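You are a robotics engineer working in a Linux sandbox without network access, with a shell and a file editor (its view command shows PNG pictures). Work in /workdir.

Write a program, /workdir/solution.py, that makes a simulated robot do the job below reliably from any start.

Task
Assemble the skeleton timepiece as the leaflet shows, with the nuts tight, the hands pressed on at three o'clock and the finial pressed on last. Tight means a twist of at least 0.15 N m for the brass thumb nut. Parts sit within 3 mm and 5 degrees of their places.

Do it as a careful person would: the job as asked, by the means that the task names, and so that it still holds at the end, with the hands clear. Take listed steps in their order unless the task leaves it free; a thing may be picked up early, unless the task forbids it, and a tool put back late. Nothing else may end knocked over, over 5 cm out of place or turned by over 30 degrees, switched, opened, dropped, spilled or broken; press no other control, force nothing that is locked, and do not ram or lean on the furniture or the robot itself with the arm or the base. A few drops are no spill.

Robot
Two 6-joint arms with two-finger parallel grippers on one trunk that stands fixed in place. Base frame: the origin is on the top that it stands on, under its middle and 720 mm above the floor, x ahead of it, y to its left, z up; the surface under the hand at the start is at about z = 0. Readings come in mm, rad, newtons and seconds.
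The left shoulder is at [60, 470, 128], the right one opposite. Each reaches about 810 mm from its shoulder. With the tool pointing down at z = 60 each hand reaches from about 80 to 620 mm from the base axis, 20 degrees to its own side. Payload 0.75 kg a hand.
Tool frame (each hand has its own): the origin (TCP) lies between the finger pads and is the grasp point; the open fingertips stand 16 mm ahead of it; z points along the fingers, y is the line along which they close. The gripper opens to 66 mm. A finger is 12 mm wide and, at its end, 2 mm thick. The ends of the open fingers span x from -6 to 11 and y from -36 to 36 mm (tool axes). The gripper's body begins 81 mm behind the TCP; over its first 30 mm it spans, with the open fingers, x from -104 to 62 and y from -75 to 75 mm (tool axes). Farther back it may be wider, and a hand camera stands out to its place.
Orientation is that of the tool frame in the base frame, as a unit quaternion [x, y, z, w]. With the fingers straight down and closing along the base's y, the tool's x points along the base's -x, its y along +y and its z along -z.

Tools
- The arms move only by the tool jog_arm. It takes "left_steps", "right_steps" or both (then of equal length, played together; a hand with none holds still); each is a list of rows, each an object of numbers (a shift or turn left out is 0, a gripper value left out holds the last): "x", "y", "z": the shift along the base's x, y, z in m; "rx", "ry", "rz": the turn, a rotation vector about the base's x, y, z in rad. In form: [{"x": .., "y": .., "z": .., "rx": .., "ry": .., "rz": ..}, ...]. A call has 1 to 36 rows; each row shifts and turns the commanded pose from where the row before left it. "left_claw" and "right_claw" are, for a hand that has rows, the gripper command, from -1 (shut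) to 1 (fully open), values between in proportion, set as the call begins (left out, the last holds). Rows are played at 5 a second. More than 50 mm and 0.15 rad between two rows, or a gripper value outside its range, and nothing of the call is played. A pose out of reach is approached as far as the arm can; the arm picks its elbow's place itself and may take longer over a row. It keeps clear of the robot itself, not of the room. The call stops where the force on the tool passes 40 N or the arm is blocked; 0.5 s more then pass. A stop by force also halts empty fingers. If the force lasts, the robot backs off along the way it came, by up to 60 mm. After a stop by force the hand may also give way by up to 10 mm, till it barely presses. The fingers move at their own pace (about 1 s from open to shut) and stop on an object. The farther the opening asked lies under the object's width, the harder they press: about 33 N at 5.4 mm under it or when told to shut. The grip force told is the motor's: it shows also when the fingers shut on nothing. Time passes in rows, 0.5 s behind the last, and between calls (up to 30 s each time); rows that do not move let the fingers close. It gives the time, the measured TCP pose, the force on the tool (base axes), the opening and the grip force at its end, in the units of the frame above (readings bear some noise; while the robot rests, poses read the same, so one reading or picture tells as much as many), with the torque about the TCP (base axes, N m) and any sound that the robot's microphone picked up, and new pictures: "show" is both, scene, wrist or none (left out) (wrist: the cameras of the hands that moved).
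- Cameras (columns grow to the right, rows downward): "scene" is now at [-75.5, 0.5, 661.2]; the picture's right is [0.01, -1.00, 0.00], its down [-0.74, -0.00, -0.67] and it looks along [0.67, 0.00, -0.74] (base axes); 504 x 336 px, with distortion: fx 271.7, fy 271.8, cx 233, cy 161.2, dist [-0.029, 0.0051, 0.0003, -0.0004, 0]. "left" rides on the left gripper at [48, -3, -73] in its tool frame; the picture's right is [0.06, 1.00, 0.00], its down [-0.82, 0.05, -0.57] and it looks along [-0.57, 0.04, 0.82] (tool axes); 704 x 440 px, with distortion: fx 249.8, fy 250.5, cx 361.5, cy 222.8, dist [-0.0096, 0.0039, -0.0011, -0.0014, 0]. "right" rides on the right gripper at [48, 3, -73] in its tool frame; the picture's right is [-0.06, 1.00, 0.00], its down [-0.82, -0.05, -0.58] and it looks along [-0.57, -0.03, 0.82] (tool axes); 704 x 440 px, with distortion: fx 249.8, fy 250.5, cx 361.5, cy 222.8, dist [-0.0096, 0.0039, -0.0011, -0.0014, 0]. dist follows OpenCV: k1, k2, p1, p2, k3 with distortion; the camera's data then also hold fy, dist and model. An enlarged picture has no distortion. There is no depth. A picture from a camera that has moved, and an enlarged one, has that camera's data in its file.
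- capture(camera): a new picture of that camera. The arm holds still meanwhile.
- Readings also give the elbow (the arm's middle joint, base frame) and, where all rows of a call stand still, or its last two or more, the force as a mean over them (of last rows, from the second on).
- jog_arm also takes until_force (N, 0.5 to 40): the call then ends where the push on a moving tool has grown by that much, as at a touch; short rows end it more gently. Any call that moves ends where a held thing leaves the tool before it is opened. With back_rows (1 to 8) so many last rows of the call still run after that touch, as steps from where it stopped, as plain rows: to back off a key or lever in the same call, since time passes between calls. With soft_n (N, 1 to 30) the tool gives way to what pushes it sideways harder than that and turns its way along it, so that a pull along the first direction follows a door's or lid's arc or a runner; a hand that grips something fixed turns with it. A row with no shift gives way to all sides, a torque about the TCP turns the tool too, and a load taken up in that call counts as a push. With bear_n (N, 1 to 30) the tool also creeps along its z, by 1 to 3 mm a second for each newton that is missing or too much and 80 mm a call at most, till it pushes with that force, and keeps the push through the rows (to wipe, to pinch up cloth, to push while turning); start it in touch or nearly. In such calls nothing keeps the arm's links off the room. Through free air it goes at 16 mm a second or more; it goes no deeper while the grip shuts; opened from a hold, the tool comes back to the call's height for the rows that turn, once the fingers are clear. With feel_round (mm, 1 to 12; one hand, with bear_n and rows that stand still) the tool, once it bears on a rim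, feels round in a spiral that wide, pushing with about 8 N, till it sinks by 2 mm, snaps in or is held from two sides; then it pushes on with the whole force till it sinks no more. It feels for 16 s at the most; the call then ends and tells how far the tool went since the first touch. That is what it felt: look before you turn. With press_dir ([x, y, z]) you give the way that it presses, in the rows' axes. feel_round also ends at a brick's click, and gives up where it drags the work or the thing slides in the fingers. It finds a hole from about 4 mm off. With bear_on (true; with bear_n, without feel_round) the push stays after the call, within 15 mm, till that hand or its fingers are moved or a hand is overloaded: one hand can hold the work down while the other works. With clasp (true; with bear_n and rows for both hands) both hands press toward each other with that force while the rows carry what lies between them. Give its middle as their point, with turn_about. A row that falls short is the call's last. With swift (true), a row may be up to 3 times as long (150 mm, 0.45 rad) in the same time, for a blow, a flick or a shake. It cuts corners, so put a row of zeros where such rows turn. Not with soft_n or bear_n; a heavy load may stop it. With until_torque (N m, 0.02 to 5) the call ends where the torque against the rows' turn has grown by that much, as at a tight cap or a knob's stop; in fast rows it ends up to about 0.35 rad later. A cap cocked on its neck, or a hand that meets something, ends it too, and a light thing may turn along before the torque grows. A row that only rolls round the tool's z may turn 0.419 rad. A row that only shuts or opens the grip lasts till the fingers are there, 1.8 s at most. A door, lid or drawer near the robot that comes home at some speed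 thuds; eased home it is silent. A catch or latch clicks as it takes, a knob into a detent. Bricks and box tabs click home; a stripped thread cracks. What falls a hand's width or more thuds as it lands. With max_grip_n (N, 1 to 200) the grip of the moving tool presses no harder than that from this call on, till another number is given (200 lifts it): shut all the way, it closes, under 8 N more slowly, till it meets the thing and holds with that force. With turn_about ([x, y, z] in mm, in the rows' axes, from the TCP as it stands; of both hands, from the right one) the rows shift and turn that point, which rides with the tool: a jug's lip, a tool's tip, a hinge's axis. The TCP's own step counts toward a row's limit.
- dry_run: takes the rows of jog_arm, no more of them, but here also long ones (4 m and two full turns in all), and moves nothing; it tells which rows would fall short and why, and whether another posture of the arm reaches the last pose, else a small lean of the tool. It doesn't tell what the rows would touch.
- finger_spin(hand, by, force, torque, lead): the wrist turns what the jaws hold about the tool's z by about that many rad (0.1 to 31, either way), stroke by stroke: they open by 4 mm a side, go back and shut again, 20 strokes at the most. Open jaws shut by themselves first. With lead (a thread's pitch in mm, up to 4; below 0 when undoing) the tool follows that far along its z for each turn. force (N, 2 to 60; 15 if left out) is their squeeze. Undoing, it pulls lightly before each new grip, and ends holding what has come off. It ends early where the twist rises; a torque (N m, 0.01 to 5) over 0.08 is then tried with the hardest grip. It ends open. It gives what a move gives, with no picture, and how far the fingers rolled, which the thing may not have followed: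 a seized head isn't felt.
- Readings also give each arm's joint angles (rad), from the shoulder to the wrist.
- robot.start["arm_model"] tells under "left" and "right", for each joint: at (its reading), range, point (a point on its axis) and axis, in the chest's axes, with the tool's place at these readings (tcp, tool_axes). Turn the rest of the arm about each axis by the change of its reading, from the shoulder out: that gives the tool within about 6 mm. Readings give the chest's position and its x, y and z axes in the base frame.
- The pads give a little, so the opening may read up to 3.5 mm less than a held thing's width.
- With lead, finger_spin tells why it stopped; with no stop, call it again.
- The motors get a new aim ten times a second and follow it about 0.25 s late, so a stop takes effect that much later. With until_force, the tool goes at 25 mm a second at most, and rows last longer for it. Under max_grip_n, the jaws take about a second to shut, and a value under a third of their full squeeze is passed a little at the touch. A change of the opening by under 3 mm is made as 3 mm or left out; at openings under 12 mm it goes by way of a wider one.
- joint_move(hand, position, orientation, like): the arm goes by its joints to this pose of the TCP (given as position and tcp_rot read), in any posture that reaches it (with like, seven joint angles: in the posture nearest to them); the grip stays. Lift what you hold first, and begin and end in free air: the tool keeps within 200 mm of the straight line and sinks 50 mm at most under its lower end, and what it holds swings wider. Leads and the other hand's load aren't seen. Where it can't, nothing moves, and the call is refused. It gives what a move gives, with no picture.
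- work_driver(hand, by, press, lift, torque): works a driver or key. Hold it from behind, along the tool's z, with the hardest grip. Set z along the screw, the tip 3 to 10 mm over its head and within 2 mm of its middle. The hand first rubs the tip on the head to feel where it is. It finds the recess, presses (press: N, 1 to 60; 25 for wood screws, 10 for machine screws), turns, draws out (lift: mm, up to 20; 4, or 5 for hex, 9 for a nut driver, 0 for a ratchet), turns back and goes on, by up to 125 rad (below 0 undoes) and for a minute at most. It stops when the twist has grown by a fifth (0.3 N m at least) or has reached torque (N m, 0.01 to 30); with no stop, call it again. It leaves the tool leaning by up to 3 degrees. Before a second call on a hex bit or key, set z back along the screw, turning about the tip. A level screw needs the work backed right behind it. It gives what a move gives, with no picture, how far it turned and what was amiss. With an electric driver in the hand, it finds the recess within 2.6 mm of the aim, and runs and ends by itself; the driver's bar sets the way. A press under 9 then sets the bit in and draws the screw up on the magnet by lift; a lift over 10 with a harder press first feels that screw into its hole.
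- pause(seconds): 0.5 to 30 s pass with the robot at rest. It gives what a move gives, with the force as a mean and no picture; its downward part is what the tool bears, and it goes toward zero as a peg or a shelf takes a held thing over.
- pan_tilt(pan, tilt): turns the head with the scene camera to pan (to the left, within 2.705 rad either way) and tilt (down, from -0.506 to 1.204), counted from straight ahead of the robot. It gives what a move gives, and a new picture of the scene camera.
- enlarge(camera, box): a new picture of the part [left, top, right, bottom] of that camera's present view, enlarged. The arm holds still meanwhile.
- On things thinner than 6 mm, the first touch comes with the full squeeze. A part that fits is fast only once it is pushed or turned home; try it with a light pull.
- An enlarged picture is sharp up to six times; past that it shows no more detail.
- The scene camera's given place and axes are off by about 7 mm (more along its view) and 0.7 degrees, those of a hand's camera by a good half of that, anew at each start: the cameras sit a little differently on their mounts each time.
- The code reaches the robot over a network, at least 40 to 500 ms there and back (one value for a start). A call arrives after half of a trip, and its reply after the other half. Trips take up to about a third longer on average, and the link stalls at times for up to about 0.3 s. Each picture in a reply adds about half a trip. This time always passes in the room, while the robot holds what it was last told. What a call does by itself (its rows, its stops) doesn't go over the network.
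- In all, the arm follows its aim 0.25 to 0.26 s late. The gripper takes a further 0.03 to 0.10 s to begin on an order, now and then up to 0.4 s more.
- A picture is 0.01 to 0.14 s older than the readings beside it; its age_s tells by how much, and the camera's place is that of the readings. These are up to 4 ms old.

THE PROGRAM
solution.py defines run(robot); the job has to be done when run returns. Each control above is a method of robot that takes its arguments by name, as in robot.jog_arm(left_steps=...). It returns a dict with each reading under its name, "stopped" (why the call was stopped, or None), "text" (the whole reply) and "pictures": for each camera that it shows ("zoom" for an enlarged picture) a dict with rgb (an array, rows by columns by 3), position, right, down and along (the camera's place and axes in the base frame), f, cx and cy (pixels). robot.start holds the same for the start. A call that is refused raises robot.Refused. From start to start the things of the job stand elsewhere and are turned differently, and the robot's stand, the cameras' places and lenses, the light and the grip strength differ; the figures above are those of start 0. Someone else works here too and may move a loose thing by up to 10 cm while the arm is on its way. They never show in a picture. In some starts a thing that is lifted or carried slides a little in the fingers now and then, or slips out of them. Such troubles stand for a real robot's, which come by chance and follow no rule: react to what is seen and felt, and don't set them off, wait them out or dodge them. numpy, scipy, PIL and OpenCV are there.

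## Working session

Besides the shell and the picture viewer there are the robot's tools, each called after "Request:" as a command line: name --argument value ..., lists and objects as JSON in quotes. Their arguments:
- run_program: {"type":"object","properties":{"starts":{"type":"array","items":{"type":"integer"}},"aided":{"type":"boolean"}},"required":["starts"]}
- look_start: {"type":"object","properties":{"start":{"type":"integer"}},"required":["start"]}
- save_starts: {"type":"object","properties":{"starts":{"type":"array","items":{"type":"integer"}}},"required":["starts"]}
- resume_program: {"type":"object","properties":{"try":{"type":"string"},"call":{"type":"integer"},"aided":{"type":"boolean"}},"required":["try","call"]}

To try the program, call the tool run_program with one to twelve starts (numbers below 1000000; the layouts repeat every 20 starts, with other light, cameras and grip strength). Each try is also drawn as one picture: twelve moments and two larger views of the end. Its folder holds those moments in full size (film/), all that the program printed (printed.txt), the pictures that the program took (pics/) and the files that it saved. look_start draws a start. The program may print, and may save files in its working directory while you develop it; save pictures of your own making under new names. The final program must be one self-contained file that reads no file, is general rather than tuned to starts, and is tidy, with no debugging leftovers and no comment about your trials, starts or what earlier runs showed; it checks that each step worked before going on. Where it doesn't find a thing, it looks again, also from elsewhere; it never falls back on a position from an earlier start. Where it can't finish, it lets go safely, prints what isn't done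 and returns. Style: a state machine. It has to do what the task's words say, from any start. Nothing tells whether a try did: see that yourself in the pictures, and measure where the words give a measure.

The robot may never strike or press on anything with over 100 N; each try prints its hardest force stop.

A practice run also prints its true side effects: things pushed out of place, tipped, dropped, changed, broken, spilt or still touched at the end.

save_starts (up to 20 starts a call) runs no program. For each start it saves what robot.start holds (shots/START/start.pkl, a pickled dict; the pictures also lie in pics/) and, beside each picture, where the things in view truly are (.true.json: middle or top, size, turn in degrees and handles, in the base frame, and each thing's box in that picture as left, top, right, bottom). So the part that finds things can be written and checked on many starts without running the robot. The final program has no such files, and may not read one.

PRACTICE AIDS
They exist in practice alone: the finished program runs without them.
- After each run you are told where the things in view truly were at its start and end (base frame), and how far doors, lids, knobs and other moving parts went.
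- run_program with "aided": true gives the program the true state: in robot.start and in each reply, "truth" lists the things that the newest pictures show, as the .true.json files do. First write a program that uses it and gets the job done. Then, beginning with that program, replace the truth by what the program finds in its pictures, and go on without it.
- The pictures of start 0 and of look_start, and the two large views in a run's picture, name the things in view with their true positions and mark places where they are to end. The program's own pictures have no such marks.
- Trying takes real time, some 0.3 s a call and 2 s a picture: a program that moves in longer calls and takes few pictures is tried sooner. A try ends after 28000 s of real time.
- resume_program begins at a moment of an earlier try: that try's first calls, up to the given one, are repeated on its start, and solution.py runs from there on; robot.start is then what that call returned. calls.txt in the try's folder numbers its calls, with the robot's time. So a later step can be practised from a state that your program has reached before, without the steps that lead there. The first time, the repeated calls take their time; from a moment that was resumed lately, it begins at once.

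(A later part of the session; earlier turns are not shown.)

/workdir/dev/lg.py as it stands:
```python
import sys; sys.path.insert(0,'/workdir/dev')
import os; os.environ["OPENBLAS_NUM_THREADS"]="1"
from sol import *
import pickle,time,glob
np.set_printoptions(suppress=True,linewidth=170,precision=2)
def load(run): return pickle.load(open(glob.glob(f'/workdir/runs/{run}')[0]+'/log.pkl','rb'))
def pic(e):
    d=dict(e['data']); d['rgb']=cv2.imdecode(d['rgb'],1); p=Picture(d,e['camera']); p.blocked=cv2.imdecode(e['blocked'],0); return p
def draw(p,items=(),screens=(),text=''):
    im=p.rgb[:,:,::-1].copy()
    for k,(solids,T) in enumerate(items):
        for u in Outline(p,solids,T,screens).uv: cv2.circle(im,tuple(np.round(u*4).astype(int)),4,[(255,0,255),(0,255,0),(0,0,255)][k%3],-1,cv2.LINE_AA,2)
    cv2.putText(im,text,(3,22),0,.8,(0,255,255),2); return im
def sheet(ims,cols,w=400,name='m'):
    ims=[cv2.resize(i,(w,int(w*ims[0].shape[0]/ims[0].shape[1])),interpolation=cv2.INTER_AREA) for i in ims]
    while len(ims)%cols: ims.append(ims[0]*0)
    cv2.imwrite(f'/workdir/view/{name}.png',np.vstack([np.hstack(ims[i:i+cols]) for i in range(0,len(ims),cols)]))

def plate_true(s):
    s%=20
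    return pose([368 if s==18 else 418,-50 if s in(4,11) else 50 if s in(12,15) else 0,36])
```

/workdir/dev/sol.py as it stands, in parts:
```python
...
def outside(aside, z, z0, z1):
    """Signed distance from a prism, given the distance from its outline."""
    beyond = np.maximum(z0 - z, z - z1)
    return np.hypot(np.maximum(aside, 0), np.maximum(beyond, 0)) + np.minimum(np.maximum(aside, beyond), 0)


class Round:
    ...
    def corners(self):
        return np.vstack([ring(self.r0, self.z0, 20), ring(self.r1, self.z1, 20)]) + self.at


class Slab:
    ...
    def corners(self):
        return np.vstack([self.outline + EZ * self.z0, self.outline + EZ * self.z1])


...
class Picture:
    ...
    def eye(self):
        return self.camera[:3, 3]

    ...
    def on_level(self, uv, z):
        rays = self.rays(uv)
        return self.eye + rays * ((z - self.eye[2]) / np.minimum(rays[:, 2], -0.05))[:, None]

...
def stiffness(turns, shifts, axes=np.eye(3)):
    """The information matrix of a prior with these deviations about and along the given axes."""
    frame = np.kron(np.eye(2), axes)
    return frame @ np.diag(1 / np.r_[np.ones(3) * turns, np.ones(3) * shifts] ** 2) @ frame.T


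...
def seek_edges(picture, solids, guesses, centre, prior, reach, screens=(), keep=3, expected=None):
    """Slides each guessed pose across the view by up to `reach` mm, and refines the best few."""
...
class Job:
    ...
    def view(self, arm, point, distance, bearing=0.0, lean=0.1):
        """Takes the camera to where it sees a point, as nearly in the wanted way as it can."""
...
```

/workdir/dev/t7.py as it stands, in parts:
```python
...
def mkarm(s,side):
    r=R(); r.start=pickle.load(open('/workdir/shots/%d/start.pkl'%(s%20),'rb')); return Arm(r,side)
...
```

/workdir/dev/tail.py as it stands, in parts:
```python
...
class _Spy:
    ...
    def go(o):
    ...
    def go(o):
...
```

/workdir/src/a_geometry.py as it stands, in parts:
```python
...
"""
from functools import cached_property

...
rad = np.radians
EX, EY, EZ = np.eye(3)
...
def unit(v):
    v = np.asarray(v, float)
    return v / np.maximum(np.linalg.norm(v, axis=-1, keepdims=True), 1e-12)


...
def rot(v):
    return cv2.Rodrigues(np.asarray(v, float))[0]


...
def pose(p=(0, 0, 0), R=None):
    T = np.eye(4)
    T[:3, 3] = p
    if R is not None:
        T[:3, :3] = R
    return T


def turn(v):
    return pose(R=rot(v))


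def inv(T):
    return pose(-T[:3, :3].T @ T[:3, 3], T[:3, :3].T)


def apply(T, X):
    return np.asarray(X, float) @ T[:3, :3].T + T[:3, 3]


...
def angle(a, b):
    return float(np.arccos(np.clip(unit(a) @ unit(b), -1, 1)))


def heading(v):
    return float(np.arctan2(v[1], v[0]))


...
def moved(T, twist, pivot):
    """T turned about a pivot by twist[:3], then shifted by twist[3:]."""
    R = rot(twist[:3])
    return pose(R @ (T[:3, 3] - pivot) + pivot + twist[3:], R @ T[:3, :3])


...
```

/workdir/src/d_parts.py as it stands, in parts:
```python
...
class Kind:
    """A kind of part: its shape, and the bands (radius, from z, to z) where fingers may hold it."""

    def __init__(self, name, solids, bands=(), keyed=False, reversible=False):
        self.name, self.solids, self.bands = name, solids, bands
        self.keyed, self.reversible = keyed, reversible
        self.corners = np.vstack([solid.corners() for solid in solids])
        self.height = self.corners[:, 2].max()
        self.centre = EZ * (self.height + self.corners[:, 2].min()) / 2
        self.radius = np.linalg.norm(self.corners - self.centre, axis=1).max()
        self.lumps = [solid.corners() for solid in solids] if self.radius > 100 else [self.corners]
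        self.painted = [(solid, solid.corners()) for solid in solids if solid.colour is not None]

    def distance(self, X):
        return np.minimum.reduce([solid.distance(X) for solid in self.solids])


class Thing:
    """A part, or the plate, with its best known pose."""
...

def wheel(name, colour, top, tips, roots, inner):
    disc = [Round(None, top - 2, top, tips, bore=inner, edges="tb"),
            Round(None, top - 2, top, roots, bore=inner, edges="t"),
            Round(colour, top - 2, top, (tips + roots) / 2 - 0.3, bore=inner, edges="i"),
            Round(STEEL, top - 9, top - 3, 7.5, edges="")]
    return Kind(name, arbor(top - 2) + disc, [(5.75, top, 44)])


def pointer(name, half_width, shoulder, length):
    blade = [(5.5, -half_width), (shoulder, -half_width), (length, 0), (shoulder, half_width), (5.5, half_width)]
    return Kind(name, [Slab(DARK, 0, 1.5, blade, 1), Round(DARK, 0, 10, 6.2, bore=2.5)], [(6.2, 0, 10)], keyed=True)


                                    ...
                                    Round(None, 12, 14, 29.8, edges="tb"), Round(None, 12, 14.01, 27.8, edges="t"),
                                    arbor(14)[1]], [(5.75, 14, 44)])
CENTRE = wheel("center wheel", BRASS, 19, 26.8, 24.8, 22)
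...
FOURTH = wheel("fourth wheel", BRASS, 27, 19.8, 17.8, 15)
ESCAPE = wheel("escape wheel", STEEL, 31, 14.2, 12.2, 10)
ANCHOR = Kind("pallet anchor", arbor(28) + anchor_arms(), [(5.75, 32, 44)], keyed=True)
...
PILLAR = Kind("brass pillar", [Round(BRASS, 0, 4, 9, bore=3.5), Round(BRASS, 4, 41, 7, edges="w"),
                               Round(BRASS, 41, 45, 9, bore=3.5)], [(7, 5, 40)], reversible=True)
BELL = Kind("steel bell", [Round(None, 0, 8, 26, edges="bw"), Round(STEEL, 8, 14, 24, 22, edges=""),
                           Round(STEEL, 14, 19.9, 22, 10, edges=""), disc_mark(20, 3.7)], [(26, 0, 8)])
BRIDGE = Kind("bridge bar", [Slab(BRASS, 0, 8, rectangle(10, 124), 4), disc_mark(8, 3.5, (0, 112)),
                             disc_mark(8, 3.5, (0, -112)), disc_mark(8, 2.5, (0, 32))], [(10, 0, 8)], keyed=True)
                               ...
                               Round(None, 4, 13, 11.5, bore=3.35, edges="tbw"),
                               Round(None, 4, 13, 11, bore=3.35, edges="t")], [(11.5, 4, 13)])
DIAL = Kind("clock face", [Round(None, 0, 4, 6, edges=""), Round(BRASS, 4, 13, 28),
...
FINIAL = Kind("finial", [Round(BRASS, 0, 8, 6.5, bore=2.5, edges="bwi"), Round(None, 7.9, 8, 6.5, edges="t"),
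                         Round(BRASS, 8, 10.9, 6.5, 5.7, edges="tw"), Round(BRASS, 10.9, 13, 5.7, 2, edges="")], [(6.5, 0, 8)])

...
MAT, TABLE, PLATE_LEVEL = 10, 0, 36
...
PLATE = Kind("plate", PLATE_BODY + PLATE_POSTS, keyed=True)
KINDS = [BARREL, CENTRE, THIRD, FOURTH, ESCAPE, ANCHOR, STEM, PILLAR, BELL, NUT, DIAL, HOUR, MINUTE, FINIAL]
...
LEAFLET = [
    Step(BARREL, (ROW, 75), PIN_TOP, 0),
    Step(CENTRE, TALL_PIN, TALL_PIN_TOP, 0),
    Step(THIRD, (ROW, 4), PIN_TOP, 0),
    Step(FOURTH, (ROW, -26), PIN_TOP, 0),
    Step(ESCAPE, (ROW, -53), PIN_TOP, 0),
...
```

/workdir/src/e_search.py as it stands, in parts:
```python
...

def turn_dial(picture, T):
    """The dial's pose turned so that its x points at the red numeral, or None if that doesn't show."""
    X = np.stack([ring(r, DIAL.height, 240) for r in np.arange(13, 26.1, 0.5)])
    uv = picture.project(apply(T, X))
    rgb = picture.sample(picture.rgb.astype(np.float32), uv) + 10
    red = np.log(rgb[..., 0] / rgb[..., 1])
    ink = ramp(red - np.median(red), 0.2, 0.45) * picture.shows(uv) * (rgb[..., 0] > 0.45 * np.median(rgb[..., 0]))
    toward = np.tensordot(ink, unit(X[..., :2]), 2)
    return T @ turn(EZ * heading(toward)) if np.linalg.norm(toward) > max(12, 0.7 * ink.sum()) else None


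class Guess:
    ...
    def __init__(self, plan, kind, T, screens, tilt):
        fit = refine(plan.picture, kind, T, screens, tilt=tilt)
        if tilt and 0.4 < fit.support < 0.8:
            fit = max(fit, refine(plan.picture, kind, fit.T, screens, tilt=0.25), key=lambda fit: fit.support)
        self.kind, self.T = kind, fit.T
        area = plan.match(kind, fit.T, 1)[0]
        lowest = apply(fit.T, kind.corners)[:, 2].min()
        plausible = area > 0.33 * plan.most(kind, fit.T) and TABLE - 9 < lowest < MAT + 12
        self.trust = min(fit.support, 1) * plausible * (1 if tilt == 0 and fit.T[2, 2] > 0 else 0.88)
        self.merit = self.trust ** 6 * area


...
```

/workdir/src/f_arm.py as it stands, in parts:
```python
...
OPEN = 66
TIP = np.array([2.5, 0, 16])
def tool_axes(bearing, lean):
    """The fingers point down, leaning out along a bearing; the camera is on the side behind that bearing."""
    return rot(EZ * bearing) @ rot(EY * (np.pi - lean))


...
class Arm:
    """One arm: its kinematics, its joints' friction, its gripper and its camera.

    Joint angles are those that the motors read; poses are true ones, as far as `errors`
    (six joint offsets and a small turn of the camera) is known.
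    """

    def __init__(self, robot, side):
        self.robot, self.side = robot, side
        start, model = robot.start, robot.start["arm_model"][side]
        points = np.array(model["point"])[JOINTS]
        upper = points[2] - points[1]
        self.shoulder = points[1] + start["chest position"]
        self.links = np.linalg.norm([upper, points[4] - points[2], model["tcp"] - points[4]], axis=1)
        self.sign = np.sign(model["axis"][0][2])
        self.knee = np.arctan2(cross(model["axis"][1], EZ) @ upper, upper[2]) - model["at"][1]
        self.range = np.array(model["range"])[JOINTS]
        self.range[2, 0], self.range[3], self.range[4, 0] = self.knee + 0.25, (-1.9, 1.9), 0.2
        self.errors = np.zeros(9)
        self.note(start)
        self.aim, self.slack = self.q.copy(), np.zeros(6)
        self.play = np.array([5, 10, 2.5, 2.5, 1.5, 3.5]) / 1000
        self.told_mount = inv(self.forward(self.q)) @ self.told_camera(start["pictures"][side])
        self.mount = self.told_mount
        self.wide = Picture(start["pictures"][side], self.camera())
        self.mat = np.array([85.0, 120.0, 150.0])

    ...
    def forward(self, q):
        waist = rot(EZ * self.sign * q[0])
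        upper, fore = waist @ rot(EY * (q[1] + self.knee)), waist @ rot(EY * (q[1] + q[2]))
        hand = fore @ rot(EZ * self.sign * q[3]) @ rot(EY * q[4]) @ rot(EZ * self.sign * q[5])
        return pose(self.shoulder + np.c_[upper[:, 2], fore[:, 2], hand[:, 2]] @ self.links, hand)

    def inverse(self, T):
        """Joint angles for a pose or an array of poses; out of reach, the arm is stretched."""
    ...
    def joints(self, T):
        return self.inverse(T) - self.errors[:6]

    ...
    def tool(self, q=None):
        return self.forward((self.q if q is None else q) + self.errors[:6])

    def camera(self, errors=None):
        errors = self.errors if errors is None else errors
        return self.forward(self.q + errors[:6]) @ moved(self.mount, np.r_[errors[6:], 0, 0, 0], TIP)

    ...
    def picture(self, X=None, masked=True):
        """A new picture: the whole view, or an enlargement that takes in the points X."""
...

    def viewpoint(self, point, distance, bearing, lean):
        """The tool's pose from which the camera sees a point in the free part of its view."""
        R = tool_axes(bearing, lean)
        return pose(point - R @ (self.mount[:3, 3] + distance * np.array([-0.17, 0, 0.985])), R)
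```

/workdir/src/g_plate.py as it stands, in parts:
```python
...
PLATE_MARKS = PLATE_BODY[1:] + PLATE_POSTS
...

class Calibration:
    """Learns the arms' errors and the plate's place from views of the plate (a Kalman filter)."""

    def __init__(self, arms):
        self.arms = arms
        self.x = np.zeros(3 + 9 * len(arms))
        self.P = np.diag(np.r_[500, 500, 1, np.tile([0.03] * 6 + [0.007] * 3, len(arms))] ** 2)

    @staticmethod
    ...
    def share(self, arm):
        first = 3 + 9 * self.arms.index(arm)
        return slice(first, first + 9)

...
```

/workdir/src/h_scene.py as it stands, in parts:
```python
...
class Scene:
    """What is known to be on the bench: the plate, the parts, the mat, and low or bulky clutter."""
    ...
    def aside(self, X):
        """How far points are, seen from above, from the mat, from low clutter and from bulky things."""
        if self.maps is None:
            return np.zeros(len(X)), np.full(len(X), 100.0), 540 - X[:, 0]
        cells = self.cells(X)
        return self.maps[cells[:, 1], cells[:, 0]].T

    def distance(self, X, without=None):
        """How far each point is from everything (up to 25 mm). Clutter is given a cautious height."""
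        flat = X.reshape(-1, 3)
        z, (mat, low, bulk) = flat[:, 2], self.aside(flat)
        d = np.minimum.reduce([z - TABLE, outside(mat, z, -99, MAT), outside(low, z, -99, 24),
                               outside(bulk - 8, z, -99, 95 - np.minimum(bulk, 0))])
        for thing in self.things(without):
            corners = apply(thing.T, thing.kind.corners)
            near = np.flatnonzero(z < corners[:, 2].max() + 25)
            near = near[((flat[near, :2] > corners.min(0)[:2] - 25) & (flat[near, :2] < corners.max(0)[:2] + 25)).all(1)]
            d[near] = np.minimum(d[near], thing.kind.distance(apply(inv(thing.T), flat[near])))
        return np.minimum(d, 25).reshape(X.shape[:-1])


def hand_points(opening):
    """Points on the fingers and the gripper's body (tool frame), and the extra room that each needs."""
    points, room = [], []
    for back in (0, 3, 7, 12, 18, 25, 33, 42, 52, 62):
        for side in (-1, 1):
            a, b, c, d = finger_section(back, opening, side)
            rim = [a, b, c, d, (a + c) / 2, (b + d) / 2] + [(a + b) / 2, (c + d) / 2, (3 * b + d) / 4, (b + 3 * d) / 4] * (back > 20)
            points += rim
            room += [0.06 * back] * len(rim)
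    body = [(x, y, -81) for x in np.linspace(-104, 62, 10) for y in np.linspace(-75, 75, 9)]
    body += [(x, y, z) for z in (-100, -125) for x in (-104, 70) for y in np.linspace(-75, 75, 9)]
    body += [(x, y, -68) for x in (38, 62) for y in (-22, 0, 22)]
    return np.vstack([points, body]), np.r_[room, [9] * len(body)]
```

```bash
cd /workdir; python - <<'E'
s=open('src/d_parts.py').read()
s=s.replace('''    """A kind of part: its shape, and the bands (radius, from z, to z) where fingers may hold it."""

    def __init__(self, name, solids, bands=(), keyed=False, reversible=False):
        self.name, self.solids, self.bands = name, solids, bands
''','''    """A kind of part: its shape, and the bands (radius, from z, to z) where fingers may hold it.

    It is `keyed` if it matters which way it points; `plainness` tells how readily its edges are met in pictures.
    """

    def __init__(self, name, solids, bands=(), keyed=False, reversible=False, plainness=1.0):
        self.name, self.solids, self.bands, self.plainness = name, solids, bands, plainness
''')
s=s.replace("def wheel(name, colour, top, tips, roots, inner):","def wheel(name, colour, top, tips, roots, inner, plainness=1.0):").replace("disc, [(5.75, top, 44)])","disc, [(5.75, top, 44)], plainness=plainness)")
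s=s.replace("14.2, 12.2, 10)","14.2, 12.2, 10, 0.87)").replace("[(26, 0, 8)])","[(26, 0, 8)], plainness=1.15)").replace("[(11.5, 4, 13)])","[(11.5, 4, 13)], plainness=1.2)").replace("[(6.5, 0, 8)])","[(6.5, 0, 8)], plainness=0.82)").replace("[(5.75, 14, 44)])","[(5.75, 14, 44)], plainness=1.1)")
s=s.replace("[(7, 5, 40)], reversible=True)","[(7, 5, 40)], reversible=True, plainness=0.9)").replace("[(6.2, 0, 10)], keyed=True)","[(6.2, 0, 10)], keyed=True, plainness=0.9)")
open('src/d_parts.py','w').write(s)
s=open('src/e_search.py').read()
s=s.replace("min(fit.support, 1) * plausible * (1 if tilt == 0 and fit.T[2, 2] > 0 else 0.88)","fit.support / kind.plainness * plausible * (1 if tilt == 0 and fit.T[2, 2] > 0 else 0.85)")
s=s.replace('''def turn_dial(''','''def on_ground(picture, kind, T):
    """A flat part's pose, slid along the line of sight toward the level that it must stand on."""
    ray = apply(T, kind.centre) - picture.eye
    lowest = apply(T, kind.corners)[:, 2].min()
    gap = min((MAT - lowest, TABLE - lowest), key=abs)
    doubt = 0.12 * np.linalg.norm(ray) / np.hypot(*kind.corners[:, :2].T).max()
    flat = abs(T[2, 2]) > 0.999 or abs(T[2, 2]) < 0.05
    return pose(ray / ray[2] * gap * doubt ** 2 / (doubt ** 2 + 1.5 ** 2)) @ T if flat and abs(gap) < 6 else T


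def turn_dial(''')
open('src/e_search.py','w').write(s)

s=open('src/f_arm.py').read()
s=s.replace("(six joint offsets and a small turn of the camera)","(six joint offsets, a small turn of the camera and a small shift of the hand)").replace("self.errors = np.zeros(9)","self.errors = np.zeros(12)")
s=s.replace("return self.inverse(T) - self.errors[:6]","return self.inverse(T @ pose(-self.errors[9:])) - self.errors[:6]")
s=s.replace("return self.forward((self.q if q is None else q) + self.errors[:6])","return self.forward((self.q if q is None else q) + self.errors[:6]) @ pose(self.errors[9:])")
s=s.replace("moved(self.mount, np.r_[errors[6:], 0, 0, 0], TIP)","moved(self.mount, errors[6:], TIP)")
s=s.replace('''    def viewpoint(self, point, distance, bearing, lean):
        """The tool's pose from which the camera sees a point in the free part of its view."""
        R = tool_axes(bearing, lean)
        return pose(point - R @ (self.mount[:3, 3] + distance * np.array([-0.17, 0, 0.985])), R)
''','''    def viewpoint(self, point, distance, bearing, lean, slant):
        """The tool's pose from which the camera sees a point at a slant to the fingers."""
        R = tool_axes(bearing, lean)
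        return pose(point - R @ (self.mount[:3, 3] + distance * rot(-slant * EY) @ EZ), R)
''')
open('src/f_arm.py','w').write(s)

s=open('src/g_plate.py').read()
s=s.replace("np.zeros(3 + 9 * len(arms))","np.zeros(3 + 12 * len(arms))").replace("[0.03] * 6 + [0.007] * 3","[0.03, 0.02, 0.02, 0.05, 0.03, 0.05] + [0.007] * 3 + [1.2] * 3").replace("3 + 9 * self","3 + 12 * self").replace("first + 9)","first + 12)")
s=s.replace('''class Calibration:''','''def track_plate(picture, T, screens=(), reach=6, turns=0.02):
    """Fits the plate in an enlarged picture, starting from a pose that may be some mm off."""
    near = apply(inv(T), picture.on_level(picture.size / 2, PLATE_LEVEL + 30)[0])
    centre = np.clip(near, PLATE.corners.min(0), PLATE.corners.max(0))
    away = unit(apply(T, centre) - picture.eye)
    guesses = [pose(away * depth * reach) @ T for depth in (-0.8, -0.4, 0, 0.4, 0.8)]
    return seek_edges(picture, PLATE_MARKS, guesses, centre, stiffness(turns, 8), reach, screens)


class Calibration:''')
open('src/g_plate.py','w').write(s)
E
cat > src/i_grasp.py <<'E'
# ------------------------------------------------------------ grasp planning

PAD = TIP - 4 * EZ
SPINS = np.array([turn(EZ * a) for a in rad(np.arange(0, 360, 10))])
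NEVER = 1000.0


class Hold:
    """A way of holding a part: the tool's pose in the part's frame, closing along y."""

    def __init__(self, kind, band, pitch, height):
        radius, low, high = band
        self.pitch, self.width = pitch, 2 * radius
        self.opening = min(OPEN, self.width + 13)
        self.T = pose(EZ * height, tool_axes(0, pitch)) @ pose(-PAD)
        x, _, z = apply(inv(self.T), np.outer(np.arange(low + 0.25, high, 0.5), EZ)).T
        back = TIP[2] - z
        self.contact = 0.5 * ((back > 1) & (back < 24) & (x > -1 - 0.35 * back) & (x < 6 + 0.2 * back)).sum()
        self.cost = 12 * np.exp(-self.contact / 4)
        self.others = [solid for solid in kind.solids if kind is not BRIDGE and (isinstance(solid, Slab) or solid.r0 > radius + 0.6)]

    def spin_costs(self, kind):
        """What it costs, for each of the SPINS, that the shut fingers come near the rest of the part."""
        if kind is BRIDGE:
            return np.where(np.abs(SPINS[:, 1, 0]) > 0.999, 0, NEVER)
        X = placed((SPINS if kind.keyed else SPINS[:1]) @ self.T, hand_points(self.width)[0])
        gap = np.minimum.reduce([solid.distance(X).min(-1) for solid in self.others] + [np.full(len(X), 9)])
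        return np.broadcast_to(np.where(gap < 1, NEVER, np.maximum(3.5 - gap, 0) ** 2), len(SPINS))


def holds(kind):
    for band in kind.bands:
        low, high = band[1:]
        for pitch in rad(np.arange(-170, 181, 10)):
            for height in np.linspace(low + 1, high - 1, int(np.clip((high - low) / 2.2, 4, 7))):
                hold = Hold(kind, band, pitch, height)
                if hold.contact >= 3:
                    yield hold


def placed(poses, X):
    return X @ np.swapaxes(poses[..., :3, :3], -1, -2) + poses[..., None, :3, 3]


def pose_costs(arm, scene, poses, opening, lift, without):
    """How awkward and how cramped each pose of the tool is, coming down to it from `lift` mm above."""
    costs = np.full(len(poses), NEVER)
    lean = np.arccos(-np.clip(poses[:, 2, 2], -1, 1))
    leeway = np.minimum(arm.leeway(poses), arm.leeway(pose(EZ * lift) @ poses))
    able = np.flatnonzero((lean < rad(62)) & (leeway > 0.08))
    if len(able):
        X, room = hand_points(opening)
        hand = placed(poses[able], X)
        gaps = scene.distance(hand, without, 3.5) - room
        tips = np.concatenate([hand[:, :36] + EZ * z for z in (10, 22, 36)], axis=1)
        gap = np.minimum(gaps.min(1), scene.distance(tips, without, 3.5).min(1))
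        costs[able] = (0.25 * np.maximum(6 - gap, 0) ** 2 + 8 * np.maximum(1 - gap, 0) + 4 * lean[able] ** 2
                       + 30 * np.maximum(0.35 - leeway[able], 0) ** 2 + 0.15 * np.abs(arm.joints(poses[able])[:, 5]))
    return costs


class Move:
    """A planned move of one part: the tool's pose in the part's frame, and where the part is to go."""

    def __init__(self, cost, arm, hold, flip, grip, goal):
        self.cost, self.arm, self.hold, self.flip, self.grip, self.goal = cost, arm, hold, flip, grip, goal


class Planner:
    """Finds the best way for one arm to take up a part and to put it down elsewhere."""

    def __init__(self, arm, scene, kind, T, without):
        self.arm, self.scene, self.kind, self.without = arm, scene, kind, without
        self.picks = []
        flips = [np.eye(4)] + [pose(2 * kind.centre, rot(EX * np.pi))] * kind.reversible
        for hold in holds(kind):
            for flip in flips:
                poses = T @ flip @ SPINS @ hold.T
                if poses[:, 2, 2].min() < -0.45:
                    costs = hold.cost + hold.spin_costs(kind) + 25 * poses[:, 2, 1] ** 2 * (abs(T[2, 2]) < 0.5)
                    able = costs < NEVER
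                    costs[able] += pose_costs(arm, scene, poses[able], hold.opening, 60, without)
                    if costs.min() < NEVER:
                        self.picks.append((hold, flip, costs))
        self.picks.sort(key=lambda pick: pick[2].min())

    def best(self, goals, lift, keyed):
        """The best move to one of these poses of the part; if keyed, goal k goes with spin k."""
        best = Move(NEVER, self.arm, None, None, None, None)
        for hold, flip, picks in self.picks:
            if picks.min() >= best.cost:
                break
            puts = pose_costs(self.arm, self.scene, goals @ hold.T, min(OPEN, hold.width + 8), lift, self.without)
            i, j = ((picks + puts).argmin(),) * 2 if keyed else (picks.argmin(), puts.argmin())
            if picks[i] + puts[j] < best.cost:
                best = Move(picks[i] + puts[j], self.arm, hold, flip, SPINS[i] @ hold.T, goals[j] @ inv(SPINS[i]))
        return best

    def to_seat(self, step):
        return self.best(self.scene.plate.T @ step.seat @ SPINS, step.travel + step.mouth[2] + 20, self.kind.keyed)


E
python - <<'E'
s=open('/workdir/src/h_scene.py').read()
s=s.replace('''    def distance(self, X, without=None):
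        """How far each point is from everything (up to 25 mm). Clutter is given a cautious height."""''','''    def distance(self, X, without=None, floor_allowance=0):
        """How far each point is from everything (up to 25 mm). Clutter is given a cautious height."""''')
s=s.replace("[z - TABLE, outside(mat, z, -99, MAT), outside(low, z, -99, 24),\n                               outside","[np.minimum(z - TABLE, outside(mat, z, -99, MAT)) + floor_allowance,\n                               outside(low, z, -99, 24), outside")
s=s.replace("def hand_points(opening):","@lru_cache(64)\ndef hand_points(opening):")
s=s.replace("np.full(len(X), 100.0), 540 - X[:, 0]","np.full(len(X), 100.0), 560 - X[:, 0]")
open('/workdir/src/h_scene.py','w').write(s)
s=open('/workdir/src/a_geometry.py').read()
s=s.replace("import cached_property","import cached_property, lru_cache")
open('/workdir/src/a_geometry.py','w').write(s)
E
python dev/build.py; cd dev; cat > t12.py <<'E'
from lg import *
from t7 import mkarm
import gzip
s=int(sys.argv[1]); f=sorted(glob.glob('/workdir/runs/012_start%d/snap_*'%s),key=lambda f:int(f.split('_')[-1][:-4]))[-1]
d=pickle.load(gzip.open(f))['scene']; B={k.name:k for k in KINDS+[BRIDGE]}
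sc=Scene(); sc.plate.T=d['plate']['T']; sc.maps=d['maps']; sc.parts=[Thing(B[p['kind'][1]],p['T']) for p in d['parts']]
arms=[mkarm(s,'left'),mkarm(s,'right')]
for step in LEAFLET:
    t0=time.time(); P=[p for p in sc.parts if p.kind is step.kind and not p.mounted]
    if not P: continue
    ms=[(Planner(a,sc,p.kind,p.T,p).to_seat(step),p) for a in arms for p in P]; m,p=min(ms,key=lambda m:m[0].cost)
    if m.cost<NEVER:
        T=p.T@m.flip@m.grip; U=m.goal@m.grip
        print('%-16s %-5s cost %5.1f pitch %3.0f h %4.1f contact %4.1f bearing %4.0f -> %4.0f lean %2.0f'%(step.kind.name,m.arm.side,m.cost,np.degrees(m.hold.pitch),apply(m.hold.T,PAD)[2],m.hold.contact,np.degrees(heading(-T[:3,0])),np.degrees(heading(-U[:3,0])),np.degrees(angle(T[:3,2],-EZ))),'%.1fs'%(time.time()-t0))
    else: print(step.kind.name,'none')
    p.T=sc.plate.T@step.seat; p.mounted=True
E
python t12.py 0; python t12.py 4
```

```text
mainspring barrel left  cost   0.3 pitch  10 h 24.3 contact 22.5 bearing   -8 ->  -50 lean  9 0.9s
center wheel     left  cost   0.4 pitch  10 h 27.7 contact 19.5 bearing  -20 ->  -50 lean 10 0.9s
third wheel      left  cost   0.9 pitch  10 h 33.5 contact 13.5 bearing  -20 ->  -90 lean 10 1.0s
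fourth wheel     left  cost   2.3 pitch  20 h 38.0 contact  9.0 bearing  -40 ->  -60 lean 20 0.9s
escape wheel     left  cost   3.4 pitch  20 h 40.2 contact  7.0 bearing  -40 ->  -60 lean 20 0.7s
pallet anchor    left  cost   5.3 pitch  30 h 40.5 contact  7.0 bearing  -80 ->  -80 lean 30 1.6s
bell stem        right cost   0.4 pitch  10 h 17.0 contact 23.5 bearing   40 ->   50 lean 10 3.8s
brass pillar     left  cost   1.1 pitch -10 h 17.0 contact 23.5 bearing  -30 ->   80 lean 10 3.6s
brass pillar     right cost   4.1 pitch  20 h 11.5 contact 24.5 bearing   80 ->   60 lean 20 2.0s
steel bell       right cost   5.6 pitch  20 h  7.0 contact  4.0 bearing   20 ->   50 lean 20 1.0s
bridge bar       left  cost   2.5 pitch  10 h  1.0 contact  8.0 bearing  -90 ->  -90 lean 10 0.7s
brass thumb nut  left  cost   5.2 pitch  30 h  9.7 contact  7.0 bearing  -71 ->  -80 lean 30 3.3s
brass thumb nut  right cost   1.6 pitch   0 h  7.3 contact  8.5 bearing   20 ->   90 lean  2 1.8s
brass thumb nut  right cost   2.0 pitch  10 h  7.3 contact  8.5 bearing  170 ->   50 lean  7 0.8s
clock face       right cost   2.6 pitch  20 h  7.3 contact  9.0 bearing   60 ->   60 lean 20 1.0s
hour hand none
minute hand      right cost 103.3 pitch  20 h  9.0 contact  4.0 bearing -178 ->   60 lean 19 1.5s
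mainspring barrel left  cost   0.5 pitch  10 h 24.3 contact 22.5 bearing   12 ->  -50 lean 14 1.1s
center wheel     left  cost   1.2 pitch  20 h 27.7 contact 19.5 bearing  -30 ->  -60 lean 20 1.2s
third wheel      left  cost   2.3 pitch -20 h 33.5 contact 13.5 bearing -110 ->   90 lean 20 1.1s
fourth wheel     left  cost   5.5 pitch  40 h 38.0 contact 10.0 bearing  -80 ->  -10 lean 40 1.5s
escape wheel     right cost   2.2 pitch   0 h 37.5 contact  9.5 bearing   70 ->   60 lean  0 1.1s
pallet anchor    right cost   6.6 pitch  30 h 40.5 contact  7.0 bearing   90 ->   90 lean 30 2.1s
bell stem        right cost   1.4 pitch  20 h 33.0 contact 20.0 bearing    0 ->   40 lean 24 3.2s
brass pillar     left  cost   1.1 pitch -10 h 17.0 contact 23.5 bearing  -60 ->   80 lean 10 4.7s
brass pillar     left  cost  64.7 pitch -50 h 28.0 contact 11.0 bearing  -89 ->  140 lean 41 1.4s
steel bell       right cost   6.0 pitch  20 h  7.0 contact  4.0 bearing   10 ->   40 lean 20 0.6s
bridge bar       right cost   2.1 pitch  10 h  3.0 contact  8.0 bearing   90 ->   90 lean 10 0.5s
brass thumb nut  right cost   4.1 pitch -30 h  7.3 contact  9.0 bearing   10 ->  -90 lean 28 2.3s
brass thumb nut  right cost   1.6 pitch   0 h  7.3 contact  8.5 bearing   20 ->   90 lean  2 1.5s
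brass thumb nut  right cost   1.8 pitch   0 h  7.3 contact  8.5 bearing  -30 ->   40 lean  2 1.1s
clock face       right cost   3.1 pitch -10 h  5.0 contact  9.0 bearing  -98 ->  -90 lean 31 1.8s
hour hand        right cost   7.7 pitch  20 h  9.0 contact  4.0 bearing   57 ->  100 lean 19 1.2s
```

```bash
cd /workdir && wc -l src/* dev/*.py
```

```text
    91 src/a_geometry.py
   139 src/b_shapes.py
   189 src/c_picture.py
   143 src/d_parts.py
   247 src/e_search.py
   236 src/f_arm.py
    72 src/g_plate.py
    88 src/h_scene.py
   102 src/i_grasp.py
   109 src/z_job.py
     9 dev/build.py
    33 dev/cal1.py
    21 dev/ds.py
     6 dev/e1.py
    27 dev/fing.py
    12 dev/geo0.py
    15 dev/geo1.py
   106 dev/geo2.py
    31 dev/geo3.py
    29 dev/geo4.py
    33 dev/kin.py
    21 dev/lg.py
    55 dev/lib0.py
    15 dev/mlog.py
    12 dev/mont.py
    35 dev/parts0.py
    40 dev/parts1.py
    20 dev/parts2.py
    67 dev/parts3.py
    27 dev/pfit.py
  1416 dev/sol.py
    21 dev/t1.py
    13 dev/t10.py
     9 dev/t11.py
    16 dev/t12.py
    16 dev/t2.py
    12 dev/t3.py
    26 dev/t4.py
     8 dev/t5.py
    22 dev/t6.py
    26 dev/t7.py
    11 dev/t8.py
    17 dev/t9.py
    95 dev/tail.py
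    10 dev/truth.py
    44 dev/vis0.py
  3792 total
```

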